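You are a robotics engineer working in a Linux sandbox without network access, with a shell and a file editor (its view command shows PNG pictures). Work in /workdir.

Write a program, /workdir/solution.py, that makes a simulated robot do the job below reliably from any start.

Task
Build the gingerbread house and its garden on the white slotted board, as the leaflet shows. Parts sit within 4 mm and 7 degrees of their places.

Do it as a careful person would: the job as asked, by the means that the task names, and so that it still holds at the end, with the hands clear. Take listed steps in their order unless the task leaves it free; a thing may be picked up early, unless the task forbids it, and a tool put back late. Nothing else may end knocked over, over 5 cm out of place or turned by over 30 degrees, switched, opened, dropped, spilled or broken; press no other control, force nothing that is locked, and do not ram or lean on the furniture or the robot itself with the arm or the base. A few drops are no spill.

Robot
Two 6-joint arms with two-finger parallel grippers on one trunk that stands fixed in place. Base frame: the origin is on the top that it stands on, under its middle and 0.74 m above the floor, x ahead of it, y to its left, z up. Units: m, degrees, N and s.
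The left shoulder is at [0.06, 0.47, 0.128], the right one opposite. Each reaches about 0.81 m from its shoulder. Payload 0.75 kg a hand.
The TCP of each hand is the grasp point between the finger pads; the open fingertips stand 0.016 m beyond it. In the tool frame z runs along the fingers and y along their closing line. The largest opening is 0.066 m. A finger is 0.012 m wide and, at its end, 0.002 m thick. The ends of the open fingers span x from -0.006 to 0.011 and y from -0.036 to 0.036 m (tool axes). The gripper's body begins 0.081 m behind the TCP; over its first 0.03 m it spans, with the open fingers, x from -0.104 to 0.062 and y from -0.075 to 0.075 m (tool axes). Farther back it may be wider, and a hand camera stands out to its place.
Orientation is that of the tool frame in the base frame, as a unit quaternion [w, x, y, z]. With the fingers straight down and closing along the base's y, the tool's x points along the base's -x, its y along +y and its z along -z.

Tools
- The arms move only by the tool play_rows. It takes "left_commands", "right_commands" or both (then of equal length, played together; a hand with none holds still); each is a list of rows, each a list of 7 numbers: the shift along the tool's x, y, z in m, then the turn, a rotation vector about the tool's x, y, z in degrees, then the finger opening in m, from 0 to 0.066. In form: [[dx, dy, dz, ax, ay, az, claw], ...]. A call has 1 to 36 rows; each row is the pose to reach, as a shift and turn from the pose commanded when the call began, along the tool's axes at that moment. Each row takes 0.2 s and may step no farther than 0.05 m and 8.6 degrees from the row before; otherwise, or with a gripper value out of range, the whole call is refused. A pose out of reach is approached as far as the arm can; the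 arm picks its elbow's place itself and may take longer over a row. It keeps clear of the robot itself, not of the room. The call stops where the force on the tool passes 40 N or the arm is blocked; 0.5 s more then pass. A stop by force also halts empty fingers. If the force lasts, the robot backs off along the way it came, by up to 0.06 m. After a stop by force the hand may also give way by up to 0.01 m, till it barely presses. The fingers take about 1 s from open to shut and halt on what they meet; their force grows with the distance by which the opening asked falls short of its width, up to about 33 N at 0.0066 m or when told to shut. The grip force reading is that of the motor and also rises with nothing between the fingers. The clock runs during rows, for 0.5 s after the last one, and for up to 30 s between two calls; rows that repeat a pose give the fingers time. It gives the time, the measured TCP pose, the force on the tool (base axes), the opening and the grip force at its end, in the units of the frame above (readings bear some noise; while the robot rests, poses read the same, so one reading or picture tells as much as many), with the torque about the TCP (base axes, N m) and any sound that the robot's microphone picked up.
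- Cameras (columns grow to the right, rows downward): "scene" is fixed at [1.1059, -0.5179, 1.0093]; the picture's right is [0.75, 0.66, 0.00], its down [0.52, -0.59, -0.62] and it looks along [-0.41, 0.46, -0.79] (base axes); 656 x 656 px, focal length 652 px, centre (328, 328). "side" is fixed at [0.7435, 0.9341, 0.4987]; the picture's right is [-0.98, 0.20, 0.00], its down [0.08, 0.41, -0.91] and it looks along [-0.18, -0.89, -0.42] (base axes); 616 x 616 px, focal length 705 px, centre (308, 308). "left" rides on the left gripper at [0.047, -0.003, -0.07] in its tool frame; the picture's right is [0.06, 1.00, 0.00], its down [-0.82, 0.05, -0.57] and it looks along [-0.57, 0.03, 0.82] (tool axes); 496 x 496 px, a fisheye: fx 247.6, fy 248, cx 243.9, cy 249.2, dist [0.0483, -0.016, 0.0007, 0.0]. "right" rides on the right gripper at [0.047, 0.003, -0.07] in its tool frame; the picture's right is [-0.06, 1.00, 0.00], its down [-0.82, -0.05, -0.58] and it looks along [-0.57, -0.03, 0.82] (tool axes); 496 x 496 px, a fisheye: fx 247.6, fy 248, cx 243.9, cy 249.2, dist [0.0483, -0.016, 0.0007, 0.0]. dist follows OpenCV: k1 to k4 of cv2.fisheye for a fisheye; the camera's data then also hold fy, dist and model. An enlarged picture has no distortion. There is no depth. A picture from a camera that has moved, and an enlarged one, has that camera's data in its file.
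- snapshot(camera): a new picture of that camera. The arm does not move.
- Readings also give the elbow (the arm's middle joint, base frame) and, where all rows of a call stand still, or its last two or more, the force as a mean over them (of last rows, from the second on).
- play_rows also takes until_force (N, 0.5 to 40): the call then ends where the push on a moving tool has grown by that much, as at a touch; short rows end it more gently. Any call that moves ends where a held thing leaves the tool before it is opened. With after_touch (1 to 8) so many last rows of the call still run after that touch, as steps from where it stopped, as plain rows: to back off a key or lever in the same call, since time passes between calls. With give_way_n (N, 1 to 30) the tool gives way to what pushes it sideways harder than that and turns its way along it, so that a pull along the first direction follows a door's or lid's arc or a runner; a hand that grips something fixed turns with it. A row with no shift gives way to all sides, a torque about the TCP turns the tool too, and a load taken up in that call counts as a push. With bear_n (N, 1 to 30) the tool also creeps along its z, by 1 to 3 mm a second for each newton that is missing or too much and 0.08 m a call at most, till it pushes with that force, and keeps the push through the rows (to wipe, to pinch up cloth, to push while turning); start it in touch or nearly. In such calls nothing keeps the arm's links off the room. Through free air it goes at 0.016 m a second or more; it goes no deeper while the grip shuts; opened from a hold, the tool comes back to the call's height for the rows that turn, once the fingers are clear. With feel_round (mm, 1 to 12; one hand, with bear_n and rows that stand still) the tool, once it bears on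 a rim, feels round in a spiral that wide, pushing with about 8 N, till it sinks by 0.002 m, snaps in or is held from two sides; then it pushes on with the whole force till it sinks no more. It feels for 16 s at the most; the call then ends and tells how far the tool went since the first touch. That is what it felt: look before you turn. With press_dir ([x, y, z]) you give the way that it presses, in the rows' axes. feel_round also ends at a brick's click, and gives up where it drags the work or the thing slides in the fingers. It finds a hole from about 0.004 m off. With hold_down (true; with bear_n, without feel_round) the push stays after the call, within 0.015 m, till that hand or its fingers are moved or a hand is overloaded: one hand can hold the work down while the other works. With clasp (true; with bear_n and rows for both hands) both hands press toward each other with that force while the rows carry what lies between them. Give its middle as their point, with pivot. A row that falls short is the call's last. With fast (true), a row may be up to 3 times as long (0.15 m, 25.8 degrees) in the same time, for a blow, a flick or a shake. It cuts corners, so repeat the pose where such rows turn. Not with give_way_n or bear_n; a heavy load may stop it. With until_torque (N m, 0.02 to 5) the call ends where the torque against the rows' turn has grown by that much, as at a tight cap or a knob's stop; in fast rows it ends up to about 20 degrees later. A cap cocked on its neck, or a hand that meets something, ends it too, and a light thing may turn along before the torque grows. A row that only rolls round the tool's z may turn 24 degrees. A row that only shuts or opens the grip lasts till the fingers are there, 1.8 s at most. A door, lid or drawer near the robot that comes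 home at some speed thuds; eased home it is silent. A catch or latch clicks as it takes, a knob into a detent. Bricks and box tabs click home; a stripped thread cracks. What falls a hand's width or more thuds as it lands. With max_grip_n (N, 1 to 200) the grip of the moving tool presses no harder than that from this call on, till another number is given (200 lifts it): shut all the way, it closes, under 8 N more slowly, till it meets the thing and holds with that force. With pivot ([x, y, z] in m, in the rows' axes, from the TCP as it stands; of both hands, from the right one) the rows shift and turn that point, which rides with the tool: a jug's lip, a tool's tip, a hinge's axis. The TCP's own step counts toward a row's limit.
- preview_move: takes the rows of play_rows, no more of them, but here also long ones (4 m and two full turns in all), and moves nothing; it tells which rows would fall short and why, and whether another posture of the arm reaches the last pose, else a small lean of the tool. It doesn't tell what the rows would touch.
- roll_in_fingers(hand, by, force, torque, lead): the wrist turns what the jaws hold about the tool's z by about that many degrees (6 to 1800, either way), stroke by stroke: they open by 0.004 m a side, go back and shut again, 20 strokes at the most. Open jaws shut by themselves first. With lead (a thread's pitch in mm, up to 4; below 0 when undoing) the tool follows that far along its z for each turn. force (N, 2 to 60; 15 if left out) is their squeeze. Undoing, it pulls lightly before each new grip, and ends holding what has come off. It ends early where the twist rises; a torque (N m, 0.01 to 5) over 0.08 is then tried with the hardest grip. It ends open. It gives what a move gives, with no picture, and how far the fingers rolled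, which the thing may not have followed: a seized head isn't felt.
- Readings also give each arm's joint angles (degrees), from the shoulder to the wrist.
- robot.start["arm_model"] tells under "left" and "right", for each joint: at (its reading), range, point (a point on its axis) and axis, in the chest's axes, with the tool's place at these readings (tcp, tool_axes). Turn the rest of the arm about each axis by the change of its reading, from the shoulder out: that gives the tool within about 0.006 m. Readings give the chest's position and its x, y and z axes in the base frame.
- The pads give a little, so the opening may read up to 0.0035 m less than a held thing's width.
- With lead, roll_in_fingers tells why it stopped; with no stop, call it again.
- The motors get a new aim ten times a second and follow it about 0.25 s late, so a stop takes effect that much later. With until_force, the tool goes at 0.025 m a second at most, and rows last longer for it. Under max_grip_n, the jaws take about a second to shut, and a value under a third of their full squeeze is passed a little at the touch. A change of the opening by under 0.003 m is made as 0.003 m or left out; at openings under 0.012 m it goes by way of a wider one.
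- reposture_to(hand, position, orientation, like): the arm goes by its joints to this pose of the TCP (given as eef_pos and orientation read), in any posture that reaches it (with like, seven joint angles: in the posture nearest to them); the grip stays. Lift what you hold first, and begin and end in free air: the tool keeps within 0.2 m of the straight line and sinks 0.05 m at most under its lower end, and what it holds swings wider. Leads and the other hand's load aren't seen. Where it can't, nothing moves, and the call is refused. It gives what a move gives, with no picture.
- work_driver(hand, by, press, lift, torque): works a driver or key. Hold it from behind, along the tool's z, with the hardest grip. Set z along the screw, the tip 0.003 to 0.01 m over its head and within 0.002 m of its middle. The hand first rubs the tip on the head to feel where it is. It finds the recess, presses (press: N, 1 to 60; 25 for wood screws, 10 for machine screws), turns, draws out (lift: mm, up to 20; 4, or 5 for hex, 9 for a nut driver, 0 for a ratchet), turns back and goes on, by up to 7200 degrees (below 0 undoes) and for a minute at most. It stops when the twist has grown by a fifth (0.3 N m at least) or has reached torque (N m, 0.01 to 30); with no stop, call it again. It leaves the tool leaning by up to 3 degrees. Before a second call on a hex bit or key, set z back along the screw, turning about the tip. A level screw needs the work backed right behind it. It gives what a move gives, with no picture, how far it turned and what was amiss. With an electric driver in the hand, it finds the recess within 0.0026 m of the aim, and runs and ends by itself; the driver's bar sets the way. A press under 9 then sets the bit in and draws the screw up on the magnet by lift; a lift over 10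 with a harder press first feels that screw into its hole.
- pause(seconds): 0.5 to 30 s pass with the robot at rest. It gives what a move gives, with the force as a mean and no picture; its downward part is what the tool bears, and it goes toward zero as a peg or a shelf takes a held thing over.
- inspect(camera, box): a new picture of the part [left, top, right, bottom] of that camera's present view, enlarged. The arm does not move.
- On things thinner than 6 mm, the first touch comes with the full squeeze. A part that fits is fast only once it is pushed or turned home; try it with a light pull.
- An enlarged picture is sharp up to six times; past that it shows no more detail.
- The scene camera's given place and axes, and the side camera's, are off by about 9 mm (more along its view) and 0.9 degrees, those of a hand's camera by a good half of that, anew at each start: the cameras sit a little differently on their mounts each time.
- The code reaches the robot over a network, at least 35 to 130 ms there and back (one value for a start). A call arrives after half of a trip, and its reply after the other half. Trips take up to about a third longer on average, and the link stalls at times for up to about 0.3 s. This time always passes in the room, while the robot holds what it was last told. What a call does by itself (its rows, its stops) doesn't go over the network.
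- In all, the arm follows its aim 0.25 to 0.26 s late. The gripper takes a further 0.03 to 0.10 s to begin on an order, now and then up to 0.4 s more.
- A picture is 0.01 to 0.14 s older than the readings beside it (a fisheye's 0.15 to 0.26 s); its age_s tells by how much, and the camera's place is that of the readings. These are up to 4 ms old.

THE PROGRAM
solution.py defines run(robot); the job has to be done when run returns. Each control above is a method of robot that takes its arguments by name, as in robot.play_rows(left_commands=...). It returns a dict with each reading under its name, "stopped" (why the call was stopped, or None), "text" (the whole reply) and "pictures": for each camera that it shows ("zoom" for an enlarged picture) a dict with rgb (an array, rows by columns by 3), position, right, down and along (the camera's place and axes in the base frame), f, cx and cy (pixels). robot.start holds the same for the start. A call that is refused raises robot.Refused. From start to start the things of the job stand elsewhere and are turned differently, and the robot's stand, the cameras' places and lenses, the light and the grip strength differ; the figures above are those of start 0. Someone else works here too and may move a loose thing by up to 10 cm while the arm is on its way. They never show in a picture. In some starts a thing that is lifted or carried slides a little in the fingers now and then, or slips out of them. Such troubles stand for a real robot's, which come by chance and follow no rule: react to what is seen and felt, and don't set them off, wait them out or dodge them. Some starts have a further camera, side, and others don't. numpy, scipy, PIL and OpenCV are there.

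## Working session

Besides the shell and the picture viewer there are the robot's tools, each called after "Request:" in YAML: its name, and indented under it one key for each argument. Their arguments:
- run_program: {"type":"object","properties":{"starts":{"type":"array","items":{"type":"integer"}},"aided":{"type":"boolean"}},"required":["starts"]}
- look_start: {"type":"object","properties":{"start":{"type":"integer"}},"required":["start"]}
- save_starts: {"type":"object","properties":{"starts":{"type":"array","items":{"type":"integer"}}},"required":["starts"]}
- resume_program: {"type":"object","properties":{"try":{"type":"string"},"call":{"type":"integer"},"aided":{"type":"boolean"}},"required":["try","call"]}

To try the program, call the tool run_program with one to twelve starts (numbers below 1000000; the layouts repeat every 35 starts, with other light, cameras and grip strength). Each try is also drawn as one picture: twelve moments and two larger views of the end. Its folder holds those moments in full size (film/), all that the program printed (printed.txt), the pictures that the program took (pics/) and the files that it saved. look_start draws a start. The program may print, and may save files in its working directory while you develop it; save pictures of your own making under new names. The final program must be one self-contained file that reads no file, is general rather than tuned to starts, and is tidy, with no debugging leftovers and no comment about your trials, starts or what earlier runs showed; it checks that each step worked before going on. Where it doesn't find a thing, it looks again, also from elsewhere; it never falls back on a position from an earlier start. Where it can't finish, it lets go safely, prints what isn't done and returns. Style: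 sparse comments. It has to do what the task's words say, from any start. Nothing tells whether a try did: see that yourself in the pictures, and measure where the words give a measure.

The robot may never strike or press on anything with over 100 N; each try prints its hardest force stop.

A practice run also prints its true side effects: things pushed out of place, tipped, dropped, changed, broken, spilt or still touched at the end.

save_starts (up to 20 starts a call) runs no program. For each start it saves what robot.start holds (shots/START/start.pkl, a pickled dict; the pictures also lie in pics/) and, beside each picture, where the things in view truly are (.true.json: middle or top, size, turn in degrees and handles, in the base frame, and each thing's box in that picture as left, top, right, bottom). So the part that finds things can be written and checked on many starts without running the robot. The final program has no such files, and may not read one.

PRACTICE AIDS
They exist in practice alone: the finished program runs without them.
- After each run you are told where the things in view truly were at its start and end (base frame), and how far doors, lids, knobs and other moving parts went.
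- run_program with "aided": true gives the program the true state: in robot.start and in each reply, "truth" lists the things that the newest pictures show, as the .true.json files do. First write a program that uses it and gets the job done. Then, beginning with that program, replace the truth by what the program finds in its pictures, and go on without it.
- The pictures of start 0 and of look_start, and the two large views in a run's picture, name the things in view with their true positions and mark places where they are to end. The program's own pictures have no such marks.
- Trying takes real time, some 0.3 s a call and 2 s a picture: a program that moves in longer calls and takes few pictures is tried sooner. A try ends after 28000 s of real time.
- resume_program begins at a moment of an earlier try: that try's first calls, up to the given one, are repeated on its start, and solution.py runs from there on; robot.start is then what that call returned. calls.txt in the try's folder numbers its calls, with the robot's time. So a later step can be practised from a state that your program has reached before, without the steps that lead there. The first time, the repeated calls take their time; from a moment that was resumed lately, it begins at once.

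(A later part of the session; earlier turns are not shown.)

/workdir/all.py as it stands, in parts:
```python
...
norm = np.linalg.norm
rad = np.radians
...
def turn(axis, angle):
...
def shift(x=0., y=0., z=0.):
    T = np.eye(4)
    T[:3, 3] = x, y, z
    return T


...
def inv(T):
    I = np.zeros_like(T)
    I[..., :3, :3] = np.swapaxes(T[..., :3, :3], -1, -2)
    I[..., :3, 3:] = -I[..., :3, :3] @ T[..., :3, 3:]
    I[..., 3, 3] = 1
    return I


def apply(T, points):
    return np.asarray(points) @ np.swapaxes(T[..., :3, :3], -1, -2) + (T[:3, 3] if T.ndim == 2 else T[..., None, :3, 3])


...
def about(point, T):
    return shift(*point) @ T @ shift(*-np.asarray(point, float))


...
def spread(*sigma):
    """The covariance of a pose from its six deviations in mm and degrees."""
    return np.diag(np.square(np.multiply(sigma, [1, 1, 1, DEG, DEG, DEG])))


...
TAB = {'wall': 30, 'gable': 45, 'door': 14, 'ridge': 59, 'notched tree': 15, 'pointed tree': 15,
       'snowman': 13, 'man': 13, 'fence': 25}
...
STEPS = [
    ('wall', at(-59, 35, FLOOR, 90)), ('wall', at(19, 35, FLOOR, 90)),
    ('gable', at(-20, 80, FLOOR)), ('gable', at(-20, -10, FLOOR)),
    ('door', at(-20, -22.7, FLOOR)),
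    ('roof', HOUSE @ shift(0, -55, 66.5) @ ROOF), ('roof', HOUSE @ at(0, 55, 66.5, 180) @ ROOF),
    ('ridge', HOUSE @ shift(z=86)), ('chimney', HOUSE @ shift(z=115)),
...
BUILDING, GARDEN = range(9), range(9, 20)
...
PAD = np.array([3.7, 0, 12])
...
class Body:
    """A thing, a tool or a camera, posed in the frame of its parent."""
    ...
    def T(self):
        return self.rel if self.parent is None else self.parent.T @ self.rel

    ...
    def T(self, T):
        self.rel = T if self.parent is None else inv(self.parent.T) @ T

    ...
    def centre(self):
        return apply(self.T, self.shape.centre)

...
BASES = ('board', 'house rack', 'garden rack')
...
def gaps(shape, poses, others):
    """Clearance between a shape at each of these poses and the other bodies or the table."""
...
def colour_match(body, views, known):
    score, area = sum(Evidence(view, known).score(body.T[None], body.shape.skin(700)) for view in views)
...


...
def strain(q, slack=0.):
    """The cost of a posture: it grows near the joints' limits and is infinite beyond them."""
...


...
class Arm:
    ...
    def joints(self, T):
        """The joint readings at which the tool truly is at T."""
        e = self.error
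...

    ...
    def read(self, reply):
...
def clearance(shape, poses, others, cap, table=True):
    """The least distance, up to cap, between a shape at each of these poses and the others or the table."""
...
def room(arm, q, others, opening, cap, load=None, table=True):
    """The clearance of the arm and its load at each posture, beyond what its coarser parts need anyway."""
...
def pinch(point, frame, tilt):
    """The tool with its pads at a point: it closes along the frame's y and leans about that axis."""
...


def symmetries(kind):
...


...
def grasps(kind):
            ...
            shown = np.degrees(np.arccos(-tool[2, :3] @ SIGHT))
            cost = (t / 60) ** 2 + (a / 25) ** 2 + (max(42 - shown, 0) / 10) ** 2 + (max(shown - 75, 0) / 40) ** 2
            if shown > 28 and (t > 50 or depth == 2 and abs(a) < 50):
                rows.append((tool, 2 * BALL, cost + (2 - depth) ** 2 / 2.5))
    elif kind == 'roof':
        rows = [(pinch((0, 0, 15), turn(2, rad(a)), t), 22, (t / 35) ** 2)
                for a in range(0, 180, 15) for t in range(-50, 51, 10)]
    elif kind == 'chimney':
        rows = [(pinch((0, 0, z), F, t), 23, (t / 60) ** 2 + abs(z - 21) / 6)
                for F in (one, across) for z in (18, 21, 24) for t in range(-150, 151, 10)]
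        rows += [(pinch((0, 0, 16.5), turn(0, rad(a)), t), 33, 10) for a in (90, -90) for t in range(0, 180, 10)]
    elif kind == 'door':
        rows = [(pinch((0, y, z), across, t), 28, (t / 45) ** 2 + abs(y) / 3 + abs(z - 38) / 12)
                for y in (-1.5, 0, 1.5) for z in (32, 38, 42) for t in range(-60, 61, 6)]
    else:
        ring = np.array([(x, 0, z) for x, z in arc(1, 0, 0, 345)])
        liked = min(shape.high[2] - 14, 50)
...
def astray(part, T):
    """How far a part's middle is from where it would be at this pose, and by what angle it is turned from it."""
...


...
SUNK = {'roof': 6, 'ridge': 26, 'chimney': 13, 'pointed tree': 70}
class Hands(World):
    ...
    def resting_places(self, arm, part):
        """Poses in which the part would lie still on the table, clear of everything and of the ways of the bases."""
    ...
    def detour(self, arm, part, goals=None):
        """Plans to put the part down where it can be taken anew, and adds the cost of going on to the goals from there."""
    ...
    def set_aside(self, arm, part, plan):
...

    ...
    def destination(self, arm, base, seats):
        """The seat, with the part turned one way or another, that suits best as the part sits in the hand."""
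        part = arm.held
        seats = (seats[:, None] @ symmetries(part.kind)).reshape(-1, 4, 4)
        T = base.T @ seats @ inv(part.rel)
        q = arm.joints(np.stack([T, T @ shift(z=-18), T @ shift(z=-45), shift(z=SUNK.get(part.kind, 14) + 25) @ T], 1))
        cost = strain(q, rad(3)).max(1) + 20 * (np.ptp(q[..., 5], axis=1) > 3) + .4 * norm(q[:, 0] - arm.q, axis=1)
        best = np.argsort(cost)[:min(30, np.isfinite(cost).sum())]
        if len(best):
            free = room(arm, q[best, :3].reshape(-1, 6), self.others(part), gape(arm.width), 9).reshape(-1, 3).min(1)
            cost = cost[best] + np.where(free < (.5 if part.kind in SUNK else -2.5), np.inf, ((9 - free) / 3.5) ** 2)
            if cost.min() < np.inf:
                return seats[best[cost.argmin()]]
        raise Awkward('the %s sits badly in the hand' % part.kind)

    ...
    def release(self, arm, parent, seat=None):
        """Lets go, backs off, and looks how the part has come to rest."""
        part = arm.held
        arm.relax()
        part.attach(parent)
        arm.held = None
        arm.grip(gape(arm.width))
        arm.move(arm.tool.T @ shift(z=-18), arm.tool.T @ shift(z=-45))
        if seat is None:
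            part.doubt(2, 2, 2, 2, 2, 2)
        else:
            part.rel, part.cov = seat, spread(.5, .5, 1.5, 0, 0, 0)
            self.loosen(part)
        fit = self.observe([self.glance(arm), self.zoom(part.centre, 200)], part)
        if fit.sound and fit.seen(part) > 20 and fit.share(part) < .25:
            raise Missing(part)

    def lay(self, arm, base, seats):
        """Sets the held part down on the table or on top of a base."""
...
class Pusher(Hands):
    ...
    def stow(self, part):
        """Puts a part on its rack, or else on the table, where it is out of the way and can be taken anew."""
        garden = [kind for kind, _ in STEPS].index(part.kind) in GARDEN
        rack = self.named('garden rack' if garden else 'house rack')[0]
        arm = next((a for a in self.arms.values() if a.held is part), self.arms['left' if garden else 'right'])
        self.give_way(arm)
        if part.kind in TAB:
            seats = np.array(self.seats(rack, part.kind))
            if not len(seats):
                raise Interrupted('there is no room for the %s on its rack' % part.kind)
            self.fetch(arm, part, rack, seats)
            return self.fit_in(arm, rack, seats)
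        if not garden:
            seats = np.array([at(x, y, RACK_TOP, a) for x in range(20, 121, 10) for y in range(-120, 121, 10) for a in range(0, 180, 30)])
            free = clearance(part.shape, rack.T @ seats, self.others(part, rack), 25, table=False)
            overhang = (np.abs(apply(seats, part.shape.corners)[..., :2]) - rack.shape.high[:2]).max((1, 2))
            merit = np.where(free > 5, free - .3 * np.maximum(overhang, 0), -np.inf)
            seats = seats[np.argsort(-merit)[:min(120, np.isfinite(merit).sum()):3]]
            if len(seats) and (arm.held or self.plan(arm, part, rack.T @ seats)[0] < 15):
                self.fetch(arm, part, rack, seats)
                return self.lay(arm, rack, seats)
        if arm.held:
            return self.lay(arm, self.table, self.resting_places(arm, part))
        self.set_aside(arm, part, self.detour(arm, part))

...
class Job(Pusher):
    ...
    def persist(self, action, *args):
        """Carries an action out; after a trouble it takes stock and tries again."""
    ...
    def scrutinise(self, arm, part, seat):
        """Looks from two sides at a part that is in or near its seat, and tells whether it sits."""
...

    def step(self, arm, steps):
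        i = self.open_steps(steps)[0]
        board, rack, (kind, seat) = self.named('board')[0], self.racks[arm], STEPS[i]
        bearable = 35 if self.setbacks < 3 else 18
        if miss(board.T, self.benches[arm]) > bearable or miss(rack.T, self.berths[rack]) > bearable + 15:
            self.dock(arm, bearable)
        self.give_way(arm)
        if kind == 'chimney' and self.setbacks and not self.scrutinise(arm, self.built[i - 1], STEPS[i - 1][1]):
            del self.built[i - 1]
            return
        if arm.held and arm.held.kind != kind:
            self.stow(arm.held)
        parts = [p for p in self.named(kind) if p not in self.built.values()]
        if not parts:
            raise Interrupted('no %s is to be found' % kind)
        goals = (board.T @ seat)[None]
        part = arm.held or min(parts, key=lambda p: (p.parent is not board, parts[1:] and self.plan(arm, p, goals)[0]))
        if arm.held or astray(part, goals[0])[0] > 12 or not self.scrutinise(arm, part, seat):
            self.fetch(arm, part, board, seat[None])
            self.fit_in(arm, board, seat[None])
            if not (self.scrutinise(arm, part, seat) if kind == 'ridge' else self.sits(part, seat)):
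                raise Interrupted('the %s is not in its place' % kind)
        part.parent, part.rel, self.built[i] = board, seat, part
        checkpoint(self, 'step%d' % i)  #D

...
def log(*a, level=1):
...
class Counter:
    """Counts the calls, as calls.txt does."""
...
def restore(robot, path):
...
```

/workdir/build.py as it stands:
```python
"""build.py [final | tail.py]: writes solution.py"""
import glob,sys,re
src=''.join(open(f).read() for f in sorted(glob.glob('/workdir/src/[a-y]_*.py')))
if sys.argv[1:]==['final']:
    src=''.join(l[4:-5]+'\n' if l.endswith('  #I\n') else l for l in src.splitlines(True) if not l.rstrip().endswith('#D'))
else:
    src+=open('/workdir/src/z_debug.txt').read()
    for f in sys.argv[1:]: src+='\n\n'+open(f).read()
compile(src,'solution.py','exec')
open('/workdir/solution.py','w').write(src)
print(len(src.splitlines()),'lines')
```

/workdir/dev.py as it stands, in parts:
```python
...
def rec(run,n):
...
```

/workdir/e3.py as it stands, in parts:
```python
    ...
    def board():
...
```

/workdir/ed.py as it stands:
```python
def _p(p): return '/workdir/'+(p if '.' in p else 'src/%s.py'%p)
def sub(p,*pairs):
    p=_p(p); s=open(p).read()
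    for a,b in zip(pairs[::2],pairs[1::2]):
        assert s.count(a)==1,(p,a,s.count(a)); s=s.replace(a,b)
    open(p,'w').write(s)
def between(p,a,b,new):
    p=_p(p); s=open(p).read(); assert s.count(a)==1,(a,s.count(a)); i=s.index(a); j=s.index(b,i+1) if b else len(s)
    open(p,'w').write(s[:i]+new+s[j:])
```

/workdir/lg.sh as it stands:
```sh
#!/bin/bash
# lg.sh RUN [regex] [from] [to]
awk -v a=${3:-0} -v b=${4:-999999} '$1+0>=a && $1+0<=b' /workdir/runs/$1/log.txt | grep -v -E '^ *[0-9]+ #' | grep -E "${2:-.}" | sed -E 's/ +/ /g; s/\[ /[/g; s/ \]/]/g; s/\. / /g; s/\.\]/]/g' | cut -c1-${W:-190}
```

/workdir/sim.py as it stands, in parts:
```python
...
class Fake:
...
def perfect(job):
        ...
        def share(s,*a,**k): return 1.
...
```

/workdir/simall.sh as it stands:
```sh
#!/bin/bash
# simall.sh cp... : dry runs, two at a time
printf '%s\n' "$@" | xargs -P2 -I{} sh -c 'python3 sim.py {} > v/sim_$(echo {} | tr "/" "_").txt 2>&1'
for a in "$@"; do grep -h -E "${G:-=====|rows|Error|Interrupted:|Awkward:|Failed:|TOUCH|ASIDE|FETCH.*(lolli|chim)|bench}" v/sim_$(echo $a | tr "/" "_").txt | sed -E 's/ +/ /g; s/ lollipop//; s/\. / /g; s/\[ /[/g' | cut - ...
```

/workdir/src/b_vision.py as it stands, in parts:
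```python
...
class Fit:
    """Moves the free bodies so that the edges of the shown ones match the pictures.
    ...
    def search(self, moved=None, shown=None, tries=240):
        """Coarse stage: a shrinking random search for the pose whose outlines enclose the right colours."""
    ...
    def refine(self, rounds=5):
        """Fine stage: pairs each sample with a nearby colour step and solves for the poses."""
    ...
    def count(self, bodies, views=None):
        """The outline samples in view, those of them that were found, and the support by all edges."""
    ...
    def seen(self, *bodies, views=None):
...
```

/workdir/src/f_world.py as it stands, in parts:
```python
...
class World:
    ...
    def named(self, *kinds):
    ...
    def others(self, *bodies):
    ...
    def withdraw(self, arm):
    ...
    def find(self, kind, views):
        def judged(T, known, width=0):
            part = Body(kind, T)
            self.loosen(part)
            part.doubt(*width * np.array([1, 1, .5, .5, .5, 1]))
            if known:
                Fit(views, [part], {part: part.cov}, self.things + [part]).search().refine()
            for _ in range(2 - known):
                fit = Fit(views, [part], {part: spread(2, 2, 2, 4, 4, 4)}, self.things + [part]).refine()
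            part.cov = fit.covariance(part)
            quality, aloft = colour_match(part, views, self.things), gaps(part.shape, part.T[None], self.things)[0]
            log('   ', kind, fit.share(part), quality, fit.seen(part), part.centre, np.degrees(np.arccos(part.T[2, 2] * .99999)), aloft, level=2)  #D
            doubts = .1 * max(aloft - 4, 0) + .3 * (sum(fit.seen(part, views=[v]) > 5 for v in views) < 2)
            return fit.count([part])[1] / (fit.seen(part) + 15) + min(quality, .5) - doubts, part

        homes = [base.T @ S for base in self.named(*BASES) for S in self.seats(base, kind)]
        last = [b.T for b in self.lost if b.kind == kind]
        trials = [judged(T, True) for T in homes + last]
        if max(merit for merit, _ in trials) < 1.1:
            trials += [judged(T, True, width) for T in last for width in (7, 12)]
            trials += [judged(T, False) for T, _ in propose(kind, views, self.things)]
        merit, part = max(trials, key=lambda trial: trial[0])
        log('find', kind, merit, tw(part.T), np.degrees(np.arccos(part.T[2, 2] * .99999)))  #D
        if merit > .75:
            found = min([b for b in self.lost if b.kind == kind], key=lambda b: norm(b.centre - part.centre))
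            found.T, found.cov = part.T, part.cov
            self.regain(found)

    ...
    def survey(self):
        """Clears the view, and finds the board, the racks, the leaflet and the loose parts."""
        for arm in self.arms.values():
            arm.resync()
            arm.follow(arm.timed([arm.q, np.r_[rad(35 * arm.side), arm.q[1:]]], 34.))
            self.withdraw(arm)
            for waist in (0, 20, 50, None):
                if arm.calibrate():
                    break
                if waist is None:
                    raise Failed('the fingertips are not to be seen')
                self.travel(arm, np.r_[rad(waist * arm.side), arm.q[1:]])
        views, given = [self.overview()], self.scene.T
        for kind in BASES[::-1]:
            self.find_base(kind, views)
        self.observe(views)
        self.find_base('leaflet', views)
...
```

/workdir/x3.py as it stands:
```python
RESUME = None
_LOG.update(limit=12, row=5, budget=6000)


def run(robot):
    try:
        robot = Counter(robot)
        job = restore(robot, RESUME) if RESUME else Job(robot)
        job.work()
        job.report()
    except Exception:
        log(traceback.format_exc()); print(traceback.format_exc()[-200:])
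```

View /workdir/v/b.png

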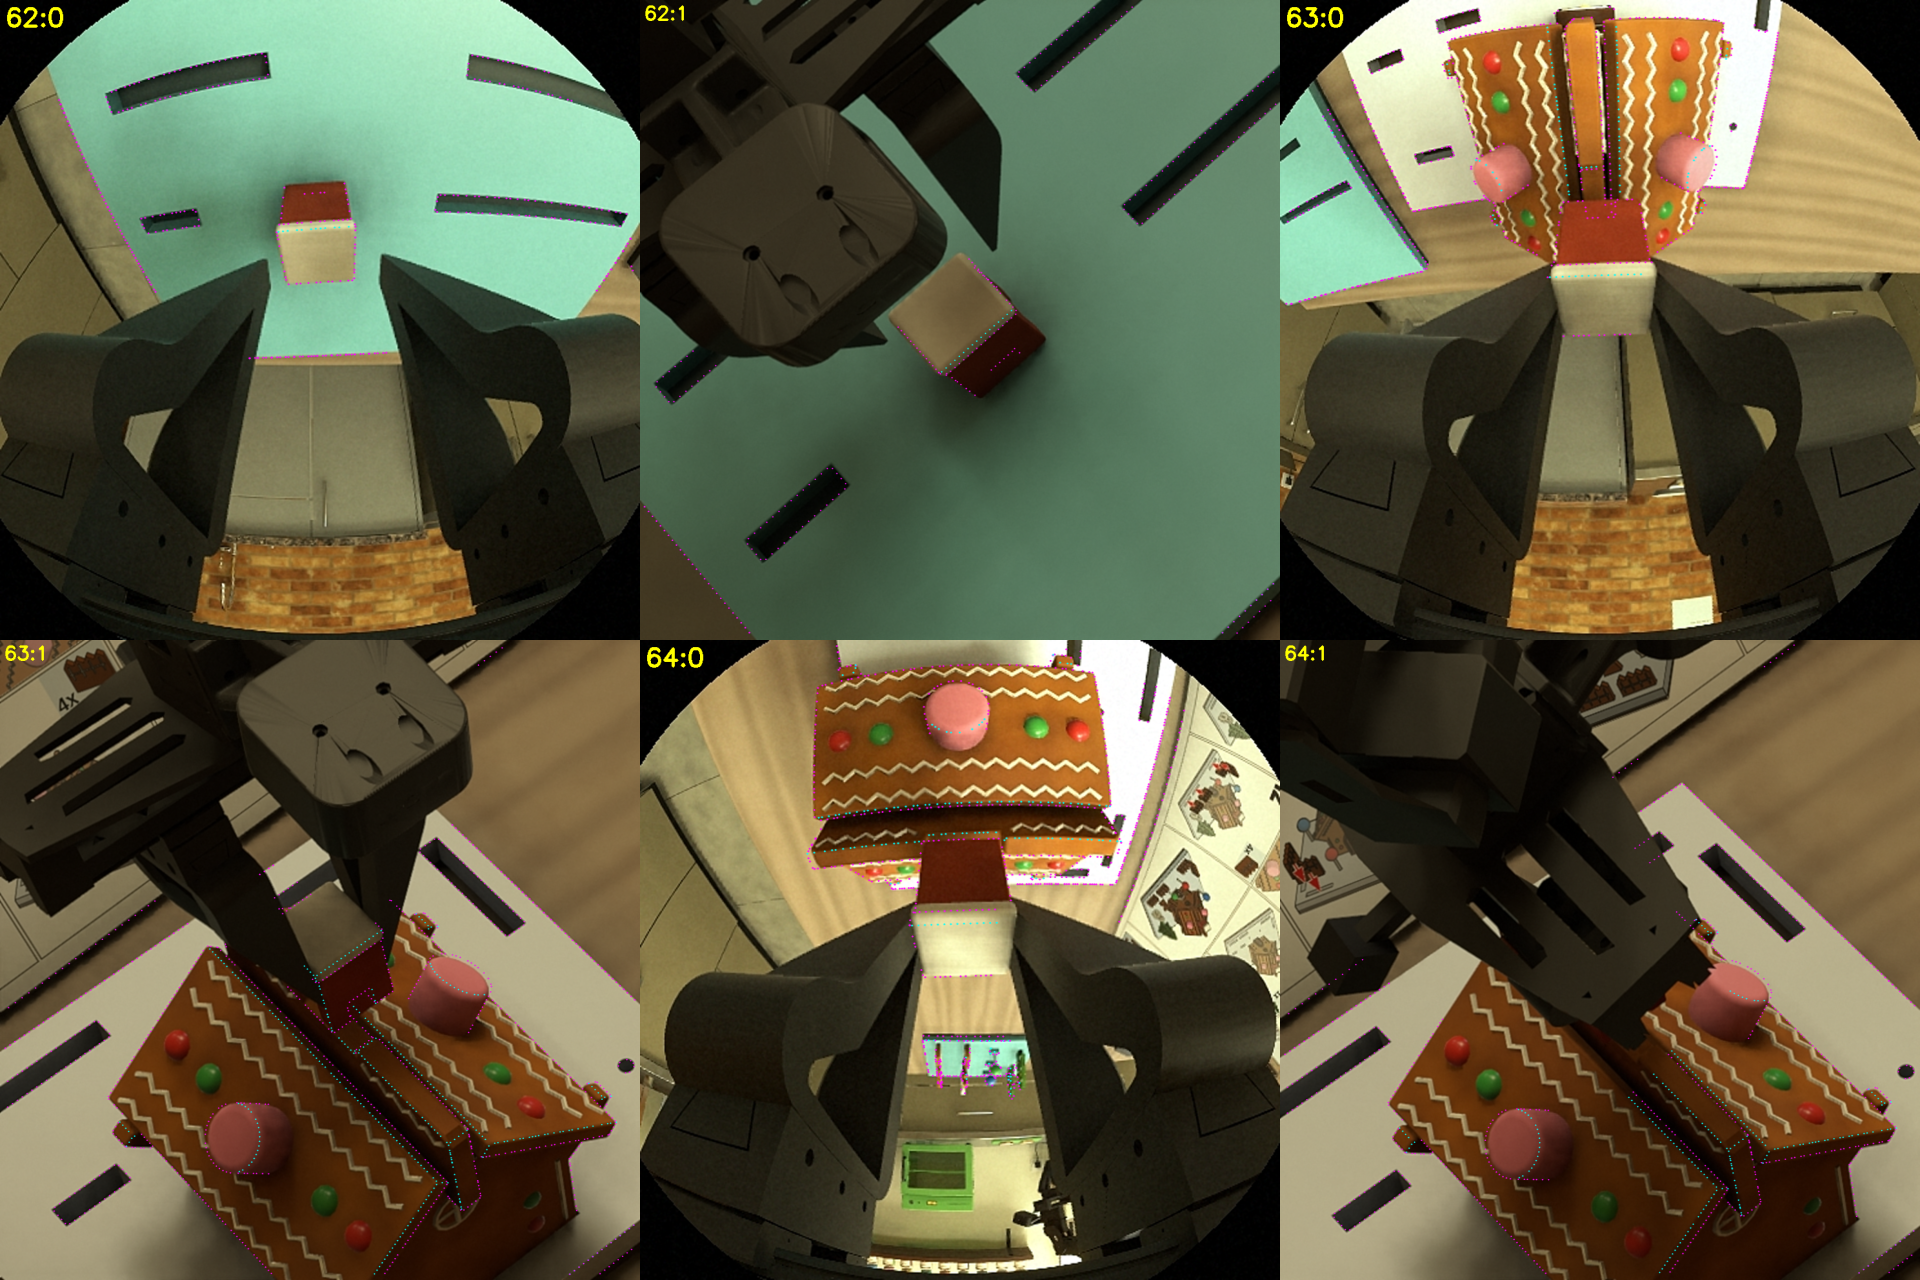

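```bash
cd /workdir; python3 - <<'E'
import glob,re,collections
S=collections.defaultdict(list)
for f in sorted(glob.glob('runs/03[027]_*/log.txt')):
    L=open(f).read().split('\n')
    for i,l in enumerate(L):
        m=re.search(r'RESULT ([a-z ]+?) \[',l)
        if m:
            for p in L[i-1:i-6:-1]:
                k=re.search(r'\| '+m[1]+r' ([0-9.]+)/(\d+)',p)
                if k: S[m[1]].append((float(k[1]),int(k[2]),f[14:17])); break
for k,v in S.items(): print(k,len(v),sorted(v)[:7])
E
W=170 ./lg.sh 037_start262 . 455 600 | head -30
cat > p.py <<'E'
from dev import *
V,B,A,d=rec('037_start261',42)
known=[b for b in B]
print([ (b.kind,b.centre.round()) for b in B if b.kind=='wall'])
walls=[b for b in B if b.kind=='wall']; w=min(walls,key=lambda b:norm(b.centre-[317,-195,50])); known.remove(w)
def judged(T):
    part=Body('wall',T)
    for _ in range(2): fit=Fit(V,[part],{part:spread(2,2,2,4,4,4)},known+[part]).refine()
    q,al=colour_match(part,V,known),gaps(part.shape,part.T[None],known)[0]
    return fit.count([part])[1]/(fit.seen(part)+15),q,al,part
for a in range(0,360,90):
    r=judged(w.T@about(w.shape.centre,turn(1,rad(a)))); print(a,r[:3],r[3].centre.round(1),r[3].T[:3,2].round(2))
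E
python3 p.py; sed -n '/^class Fit/,/^# ---/p' src/b_vision.py | grep -n -A12 -E 'def (count|share|agreement|search)\('
```

```text
wall 65 [(0.47, 194, '261'), (0.58, 187, '261'), (0.83, 138, '255'), (0.87, 146, '258'), (0.89, 152, '261'), (0.89, 171, '260'), (0.9, 176, '230')]
gable 64 [(0.76, 239, '255'), (0.76, 271, '230'), (0.77, 278, '229'), (0.77, 327, '234'), (0.79, 204, '258'), (0.8, 256, '276'), (0.8, 257, '227')]
door 31 [(0.56, 24, '260'), (0.64, 118, '225'), (0.67, 24, '240'), (0.69, 10, '223'), (0.7, 20, '280'), (0.74, 24, '224'), (0.74, 24, '259')]
roof 64 [(0.49, 381, '243'), (0.62, 416, '240'), (0.67, 231, '223'), (0.68, 359, '233'), (0.68, 368, '231'), (0.68, 403, '225'), (0.69, 269, '261')]
ridge 30 [(0.57, 179, '261'), (0.6, 246, '280'), (0.63, 247, '258'), (0.64, 230, '230'), (0.65, 264, '232'), (0.68, 183, '256'), (0.69, 226, '263')]
chimney 29 [(0.33, 126, '259'), (0.57, 195, '227'), (0.61, 192, '258'), (0.64, 185, '232'), (0.67, 191, '230'), (0.69, 186, '254'), (0.71, 98, '255')]
notched tree 28 [(0.7, 162, '280'), (0.71, 218, '293'), (0.72, 203, '226'), (0.72, 215, '235'), (0.72, 253, '229'), (0.77, 231, '239'), (0.78, 267, '232')]
pointed tree 28 [(0.64, 103, '228'), (0.68, 185, '256'), (0.69, 227, '293'), (0.7, 269, '224'), (0.72, 129, '239'), (0.72, 205, '255'), (0.74, 122, '235')]
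snowman 28 [(0.63, 103, '235'), (0.65, 112, '239'), (0.69, 102, '226'), (0.69, 106, '230'), (0.73, 131, '232'), (0.73, 133, '225'), (0.74, 102, '228')]
man 28 [(0.73, 73, '239'), (0.74, 96, '260'), (0.75, 78, '258'), (0.75, 109, '230'), (0.76, 154, '261'), (0.77, 151, '293'), (0.77, 154, '229')]
blue lollipop 40 [(0.81, 49, '224'), (0.81, 59, '293'), (0.82, 95, '235'), (0.83, 115, '226'), (0.84, 124, '263'), (0.85, 115, '233'), (0.85, 128, '254')]
red lollipop 30 [(0.78, 72, '234'), (0.78, 122, '229'), (0.79, 129, '293'), (0.81, 126, '236'), (0.82, 73, '260'), (0.82, 92, '255'), (0.83, 59, '276')]
green lollipop 29 [(0.73, 56, '261'), (0.73, 110, '256'), (0.74, 58, '260'), (0.75, 138, '227'), (0.76, 112, '228'), (0.76, 115, '263'), (0.78, 82, '239')]
fence 108 [(0.77, 67, '235'), (0.78, 78, '236'), (0.79, 114, '293'), (0.8, 124, '280'), (0.82, 68, '228'), (0.82, 85, '255'), (0.82, 109, '234')]
 461 FETCH roof 1.63 inf [0 0 15] tilt 10.00
 474 observe hs share 0.79 633 | tool 0.00/0 [-0.6 -3.4 0.2 -0.2 -0 0.1] | roof 0.74/355 [2.6 0.7 1.5 0.2 0.5 -0.1] rec 23
 480 gripped 19.50 22.90 [0.8 1 0.3 -0.1 -0.1 -0.3]
 498 observe hs share 0.87 823 | roof 0.69/334 [0.7 -0.3 -0.5 -0.7 -1.9 -0.2] rec 24
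 519 observe hs share 0.91 1148 | roof 0.90/387 [0.5 -0.1 -1.1 -0.2 0 -0.3] rec 25
 520 FETCH chimney 1.61 inf [0 0 21] tilt 10.00
 535 observe hs share 0.93 829 | tool 0.00/0 [4 7.3 -0.9 0.1 0.1 0.1] | chimney 0.87/179 [-1 -0.3 -1.1 -2.6 3.4 0] rec 26
 540 gripped 22.20 23.20 [-0.7 -1.8 2.1 0.5 0 0.3]
 563 observe hs share 0.90 664 | chimney 0.73/82 [0.8 -0.4 -1.4 -0.3 -1.8 0.2] rec 27
 563 sides [np.float64(60.78688430786133), np.float64(73.22685241699219)]
 579 observe hs share 0.90 906 | chimney 0.72/103 [0.2 -0.1 -0.1 -0.1 0 0] rec 28
 579 sides [np.float64(80.70341873168945), np.float64(61.9371452331543)]
 600 observe hs share 0.89 1203 | chimney 0.72/157 [-0.2 -0.3 2 -0.8 -0.1 -0.3] rec 29
[('wall', array([ 407., -258.,   42.])), ('wall', array([ 320., -191.,   51.]))]
0 (np.float64(0.448559670781893), np.float64(0.5298309416746377), np.float64(1.705556869506836)) [ 319.8 -191.5   50.4] [-0.42 -0.02  0.91]
90 (np.float64(0.6923076923076923), np.float64(0.5096118587475837), np.float64(1.3690509796142578)) [ 320.1 -191.4   52.7] [0.83 0.01 0.56]
180 (np.float64(0.4112903225806452), np.float64(0.4828171243186042), np.float64(2.4134292602539062)) [ 320.4 -191.7   52.2] [ 0.38  0.01 -0.93]
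270 (np.float64(0.8879668049792531), np.float64(0.6000574686107168), np.float64(-0.508033246258421)) [ 320.  -191.4   52.8] [-0.83 -0.   -0.55]
63:    def search(self, moved=None, shown=None, tries=240):
64-        """Coarse stage: a shrinking random search for the pose whose outlines enclose the right colours."""
65-        rng = np.random.default_rng(len(self.x))
66-        chosen = np.flatnonzero(np.abs(self.root[np.repeat([b in (moved or self.free) for b in self.free], 6)]).sum(0))
67-        block = np.ix_(chosen, chosen)
68-        mean, cov, one = self.x[chosen], self.cov[block], np.eye(len(chosen))
69-        for stage in range(15):
70-            if stage % 4 == 0:
71-                if stage:
72-                    self.set(mean, chosen)
73-                    self.sample()
74-                base, groups = mean, self.groups(shown or self.shown)
75-                if not groups:
--
185:    def count(self, bodies, views=None):
186-        """The outline samples in view, those of them that were found, and the support by all edges."""
187-        return sum((self.tally.get((view, body), 0) for view in views or self.views for body in bodies), np.zeros(3))
188-
189-    def seen(self, *bodies, views=None):
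190-        return self.count(bodies, views)[0]
191-
192:    def share(self, *bodies, views=None):
193-        """The part of these bodies' visible outlines that was found in the pictures."""
194-        return self.count(bodies, views)[1] / (self.seen(*bodies, views=views) + 3)
195-
196:    def agreement(self, *bodies):
197-        """Like share, but the picture that agrees least counts as much as all together."""
198-        shares = [self.share(*bodies, views=[v]) for v in self.views if self.seen(*bodies, views=[v]) > 25]
199-        return (self.share(*bodies) + min(shares + [self.share(*bodies)])) / 2
200-
201-    def covariance(self, body):
202-        root = self.root[6 * self.free.index(body):][:6]
203-        return root @ self.cov @ root.T
204-
205-    def undo(self):
206-        for body, rel in zip(self.free, self.start):
207-            body.rel = rel
```

```bash
cd /workdir && cat > p.py <<'E'
from ed import sub
sub('e_plan', """(t / 60) ** 2 + abs(z - 21) / 6)""", """(t / 60) ** 2 + abs(z - 24) / 6)""")
sub('g_hands', """            cost = cost[best] + np.where(free < (.5 if part.kind in SUNK else -2.5), np.inf, ((9 - free) / 3.5) ** 2)
""", """            # A fingertip that reaches the ridge can wedge between it and the chimney.
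            need = 2.5 if part.kind == 'chimney' else .5 if part.kind in SUNK else -2.5
            log('  leeway', free.max())  #D
            cost = cost[best] + np.where(free < need, np.inf, ((9 - free) / 3.5) ** 2)
""")
sub('g_hands', """        if fit.sound and fit.seen(part) > 20 and fit.share(part) < .25:
""", """        least = .25 if fit.seen(part) < 60 else .65 if part.kind == 'wall' else .45
        if fit.sound and fit.seen(part) > 20 and fit.share(part) < least:
""")
sub('f_world', """        merit, part = max(trials, key=lambda trial: trial[0])
""", """        merit, part = max(trials, key=lambda trial: trial[0])
        if kind == 'wall':
            # A wall is nearly square, and fits tolerably when it stands on its side.
            trials += [judged(part.T @ about(part.pivot, turn(1, rad(a))), False) for a in (90, 180, 270)]
            merit, part = max(trials, key=lambda trial: trial[0])
""")
sub('h_push', """            free = clearance(part.shape, rack.T @ seats, self.others(part, rack), 25, table=False)
""", """            finger_room = [Body('door', door.T @ shift(x)) for door in self.named('door') for x in (-18, 18)]
            free = clearance(part.shape, rack.T @ seats, self.others(part, rack) + finger_room, 25, table=False)
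""")
sub('i_job', """    def step(self, arm, steps):
""", """    def unblock(self, arm, *spots):
        \"\"\"Takes away a loose thing that lies too near these bodies for the fingers.\"\"\"
        loose = [b for b in self.others(*spots, *self.built.values()) if b.kind not in (*TAB, *BASES, 'leaflet')]
        for gap, other in sorted([(clearance(b.shape, b.T[None], spots, 40, table=False)[0], b) for b in loose], key=lambda g: g[0]):
            plan = self.detour(arm, other) if gap < 35 else (np.inf,)
            if plan[0] < np.inf:
                return self.set_aside(arm, other, plan)

    def step(self, arm, steps):
""")
sub('i_job', """        if arm.held or astray(part, goals[0])[0] > 12 or not self.scrutinise(arm, part, seat):
""", """        far, turned = astray(part, goals[0])
        if arm.held or far > 12 or kind in TAB and turned > rad(40) or not self.scrutinise(arm, part, seat):
            if self.setbacks and not arm.held and self.plan(arm, part, goals)[0] > 30:
                self.unblock(arm, part, Body(kind, goals[0]))
""")
sub('i_job', """        for arm in self.arms.values():
            with contextlib.suppress(Failed):
                if arm.held:
                    self.persist(lambda: arm.held and self.stow(arm.held))
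                self.persist(self.withdraw, arm)
""", """        for arm in self.arms.values():
            for action in (lambda: arm.held and self.stow(arm.held),
                           lambda: arm.held and self.lay(arm, self.table, self.resting_places(arm, arm.held)),
                           lambda: self.withdraw(arm)):
                with contextlib.suppress(Failed):
                    self.persist(action)
""")
E
python3 p.py; cat sim.py; grep -n -B3 -A3 'find %s\|log(.find' src/f_world.py | cut -c1-170
```

```text
# kinematic dry run: sim.py START | checkpoint.pkl
from dev import *
class Fake:
    class Refused(Exception): pass
    def __init__(s,n): s.start=start(n)
def perfect(job):
    rows=[0]
    class F:
        sound=True; views=[0,0]
        def share(s,*a,**k): return 1.
        def seen(s,*a,**k): return 99
    job.observe=lambda *a:F(); job.glance=job.overview=job.zoom=lambda *a:None; job.robot.n=0; job.lost=[]
    def lose(p):
        if p.parent is None:
            T=p.T; d=T[:3,2]*[1,1,0]
            if p.kind in LOLLIPOPS: p.T=shift(*apply(T,(0,0,STICK))[:2],BALL)@turn(2,np.arctan2(d[1],d[0]))@turn(1,rad(80.3))@shift(z=-STICK)
            else: p.T=shift(*T[:2,3])@turn(2,yaw_of(T))
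    job.lose=lose; job.hunt=lambda *a:None; job.tell_sides=job.audit=lambda *a:None; job.scrutinise=lambda a,p,S:job.sits(p,S); job.inspect=lambda a,*k:job.withdraw(a); job.persist=lambda f,*a:f(*a)
    for arm in job.arms.values():
        def follow(path,opening=None,touching=False,force=None,arm=arm):
            if not touching:
                c=room(arm,np.array(path),job.others(arm.held),arm.width if opening is None else np.ravel(opening)[0],5,arm.held)[3:]
                if len(c) and c.min()<0: print('      TOUCH %.1f'%c.min(),c.argmin(),len(c),traceback.extract_stack()[-3].name)
            rows[0]+=len(path); arm.locate(np.array(path[-1])); arm.aim=arm.q
            if opening is not None: arm.opening=np.ravel(opening)[-1]; arm.width=arm.width if arm.held else arm.opening
        def grip(o,arm=arm,**k): arm.width=o if o else sys._getframe(1).f_locals.get('width',0); arm.opening=o
        arm.follow=follow; arm.grip=grip; arm.in_step=True
    return rows
import dev
_log=dev.log
def _flog(*a,level=1):
    if level==1 and str(a[0])[:2]!='  ' and a[0]!='RESULT' or a[0]=='  detour': _log(*a)
dev.log=_flog
for a in sys.argv[1:]:
    print('=====',a)
    if a.isdigit():
        job=Job(Fake(int(a))); B=job.things=true_world(int(a)); B.append(Body('leaflet',at(min(300,B[0].T[0,3]-160),0)))
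        h,g=[job.named(k)[0] for k in RACK_SEATS]
        B+=[Body('roof',h.T@at(90,-70,14,70),h),Body('roof',h.T@at(110,80,14,10),h),Body('chimney',h.T@at(20,-40,14,30),h),Body('blue lollipop',g.T@at(-26,0,5),g),
            Body('red lollipop',g.T@at(0,170,2.7,100)@turn(1,rad(81))),Body('green lollipop',g.T@at(-130,0,2.7,10)@turn(1,rad(-81)))]
        job.home={b:b.T for b in job.named(*BASES)}
    else: job=restore(Counter(Fake(0)),a)
    rows=perfect(job); job.sits=lambda p,S: astray(p,job.named('board')[0].T@S)[0]<9
    if os.environ.get('FAST'):
        def step(arm,steps):
            i=job.open_steps(steps)[0]; k,S=STEPS[i]; b=job.named('board')[0]
            if i in (0,9): print('   AT', round(float(miss(b.T,job.benches[arm]))), tw(b.T)[[0,1,5]]-tw(job.benches[arm])[[0,1,5]])
            p=([p for p in job.named(k) if p not in job.built.values()]+[Body(k,S)])[0]; p.parent,p.rel=b,S; job.built[i]=p
        job.step=step
    if os.environ.get('NOISE'):
        rng=np.random.default_rng(int(os.environ['NOISE'])+int(a) if a.isdigit() else 0); push=job.push
        def noisy(base,arm,frame,tool,stroke,standoff):
            n=(base.T@frame)[:2,0]; k=norm(stroke)/180; push(base,arm,frame,tool,stroke,standoff)
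            lat=stroke-n*(stroke@n)
            base.T=shift(*(-.2*lat-.05*stroke+k*rng.normal(0,7)*np.array([-n[1],n[0]])))@base.T@turn(2,rad(rng.normal(0,5)*k))
        job.push=noisy
    try: job.work()
    except Exception: print(traceback.format_exc()[-700:])
    print('rows',rows,[round(float(apart(b.T,job.home[b])[0])) for b in job.home],[round(float(miss(b.T,job.home[b]))) for b in job.home])
274-            # A wall is nearly square, and fits tolerably when it stands on its side.
275-            trials += [judged(part.T @ about(part.pivot, turn(1, rad(a))), False) for a in (90, 180, 270)]
276-            merit, part = max(trials, key=lambda trial: trial[0])
277:        log('find', kind, merit, tw(part.T), np.degrees(np.arccos(part.T[2, 2] * .99999)))  #D
278-        if merit > .75:
279-            found = min([b for b in self.lost if b.kind == kind], key=lambda b: norm(b.centre - part.centre))
280-            found.T, found.cov = part.T, part.cov
```

```bash
cd /workdir && cat > p.py <<'E'
import sys; sys.argv=sys.argv[:1]
exec(open('sim.py').read())
def load_cp(a):
    job=restore(Counter(Fake(0)),a); perfect(job); job.sits=lambda p,S: astray(p,job.named('board')[0].T@S)[0]<9; return job
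job=load_cp('runs/037_start262/cp_trouble289.pkl'); job.setbacks=1
t=time.time(); job.step(job.arms['right'],BUILDING); print(job.built.keys(),time.time()-t)
job.setbacks=0
for _ in range(4): job.step(job.arms['right'],BUILDING)
print(job.built.keys())
# leeway of the chimney along the ridge
job=load_cp('runs/037_start259/cp_step7.pkl'); arm=job.arms['right']; board=job.named('board')[0]; ch=job.named('chimney')[0]
V,B,A,d=rec('037_start259',64); T=d['arms']['right'][0]; c=[b for b in B if b.kind=='chimney'][0]; rel=inv(T)@c.T
print('pad in chimney',apply(inv(rel),PAD).round(1), inv(rel)[:3,:3].round(2).tolist())
seat=board.T@STEPS[8][1]
def lee(tool):
    q=arm.joints(seat@symmetries('chimney')@tool); q=q[np.isfinite(strain(q))]
    return room(arm,q,job.others(ch),35,9).round(1)
print('as it was',lee(inv(rel)))
for F in (np.eye(4),turn(2,rad(90))):
  for z in (21,24): print(z,[lee(pinch((0,0,z),F,t)).tolist() for t in (0,20,40,60,80)])
E
(python3 p.py > v/p1.txt 2>&1 &  FAST=1 G='=====|rows|Error|TOUCH|ASIDE|FETCH' ./simall.sh runs/037_start262/cp_survey.pkl; wait); cut -c1-200 v/p1.txt
```

```text
===== runs/037_start262/cp_survey.pkl
 13 ASIDE red 36.10 table [280 320 7.33] tilt 70.00 [-1.82 0.49 52.18]
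 14 ASIDE green 36.03 table [290 520 7.33] tilt 110.00 [-1.82 -0.49 50.82]
 16 FETCH roof 1.63 inf [0 0 15.] tilt 10.00
 17 FETCH chimney 1.65 inf [0 0 24.] tilt 10.00
 19 ASIDE blue 30.59 table [300 140 7.33] tilt 80.00 [1.97 -0 51.15]
rows [1357] [1, 4, 6] [2, 5, 7]
   1  ASIDE chimney 26.91 table [ 250.  -270.    16.5] tilt 0.00 [ 0.  0. 24.]
   2  FETCH door 4.39 inf [ 0.   1.5 38. ] tilt 18.00
dict_keys([0, 1, 2, 3, 4]) 2.771052598953247
   3  FETCH roof 2.40 inf [ 0.  0. 15.] tilt 20.00
   4  FETCH roof 1.00 inf [ 0.  0. 15.] tilt 0.00
   4  FETCH ridge 2.03 inf [18.  0. 36.] tilt 0.00
   5  FETCH chimney 1.37 inf [ 0.  0. 24.] tilt 0.00
dict_keys([0, 1, 2, 3, 4, 5, 6, 7, 8])
pad in chimney [-2.5  0.5 21.8] [[-0.02, 1.0, 0.0], [0.92, 0.02, -0.4], [-0.4, -0.01, -0.92]]
as it was [3.2]
21 [[9.0], [9.0], [9.0], [9.0], [-7.0]]
24 [[9.0], [9.0], [9.0], [9.0], [-6.7]]
21 [[4.5], [2.6], [2.2], [2.0], [1.4]]
24 [[7.5], [5.5], [5.2], [4.7], [3.8]]
```

```bash
cd /workdir && cat > p.py <<'E'
from ed import sub
sub('g_hands', """need = 2.5 if part.kind == 'chimney' else .5 if part.kind in SUNK else -2.5""", """need = max(3.5 - self.setbacks, .5) if part.kind == 'chimney' else .5 if part.kind in SUNK else -2.5""")
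E
python3 p.py && python3 build.py x3.py
```

```text
2657 lines
```

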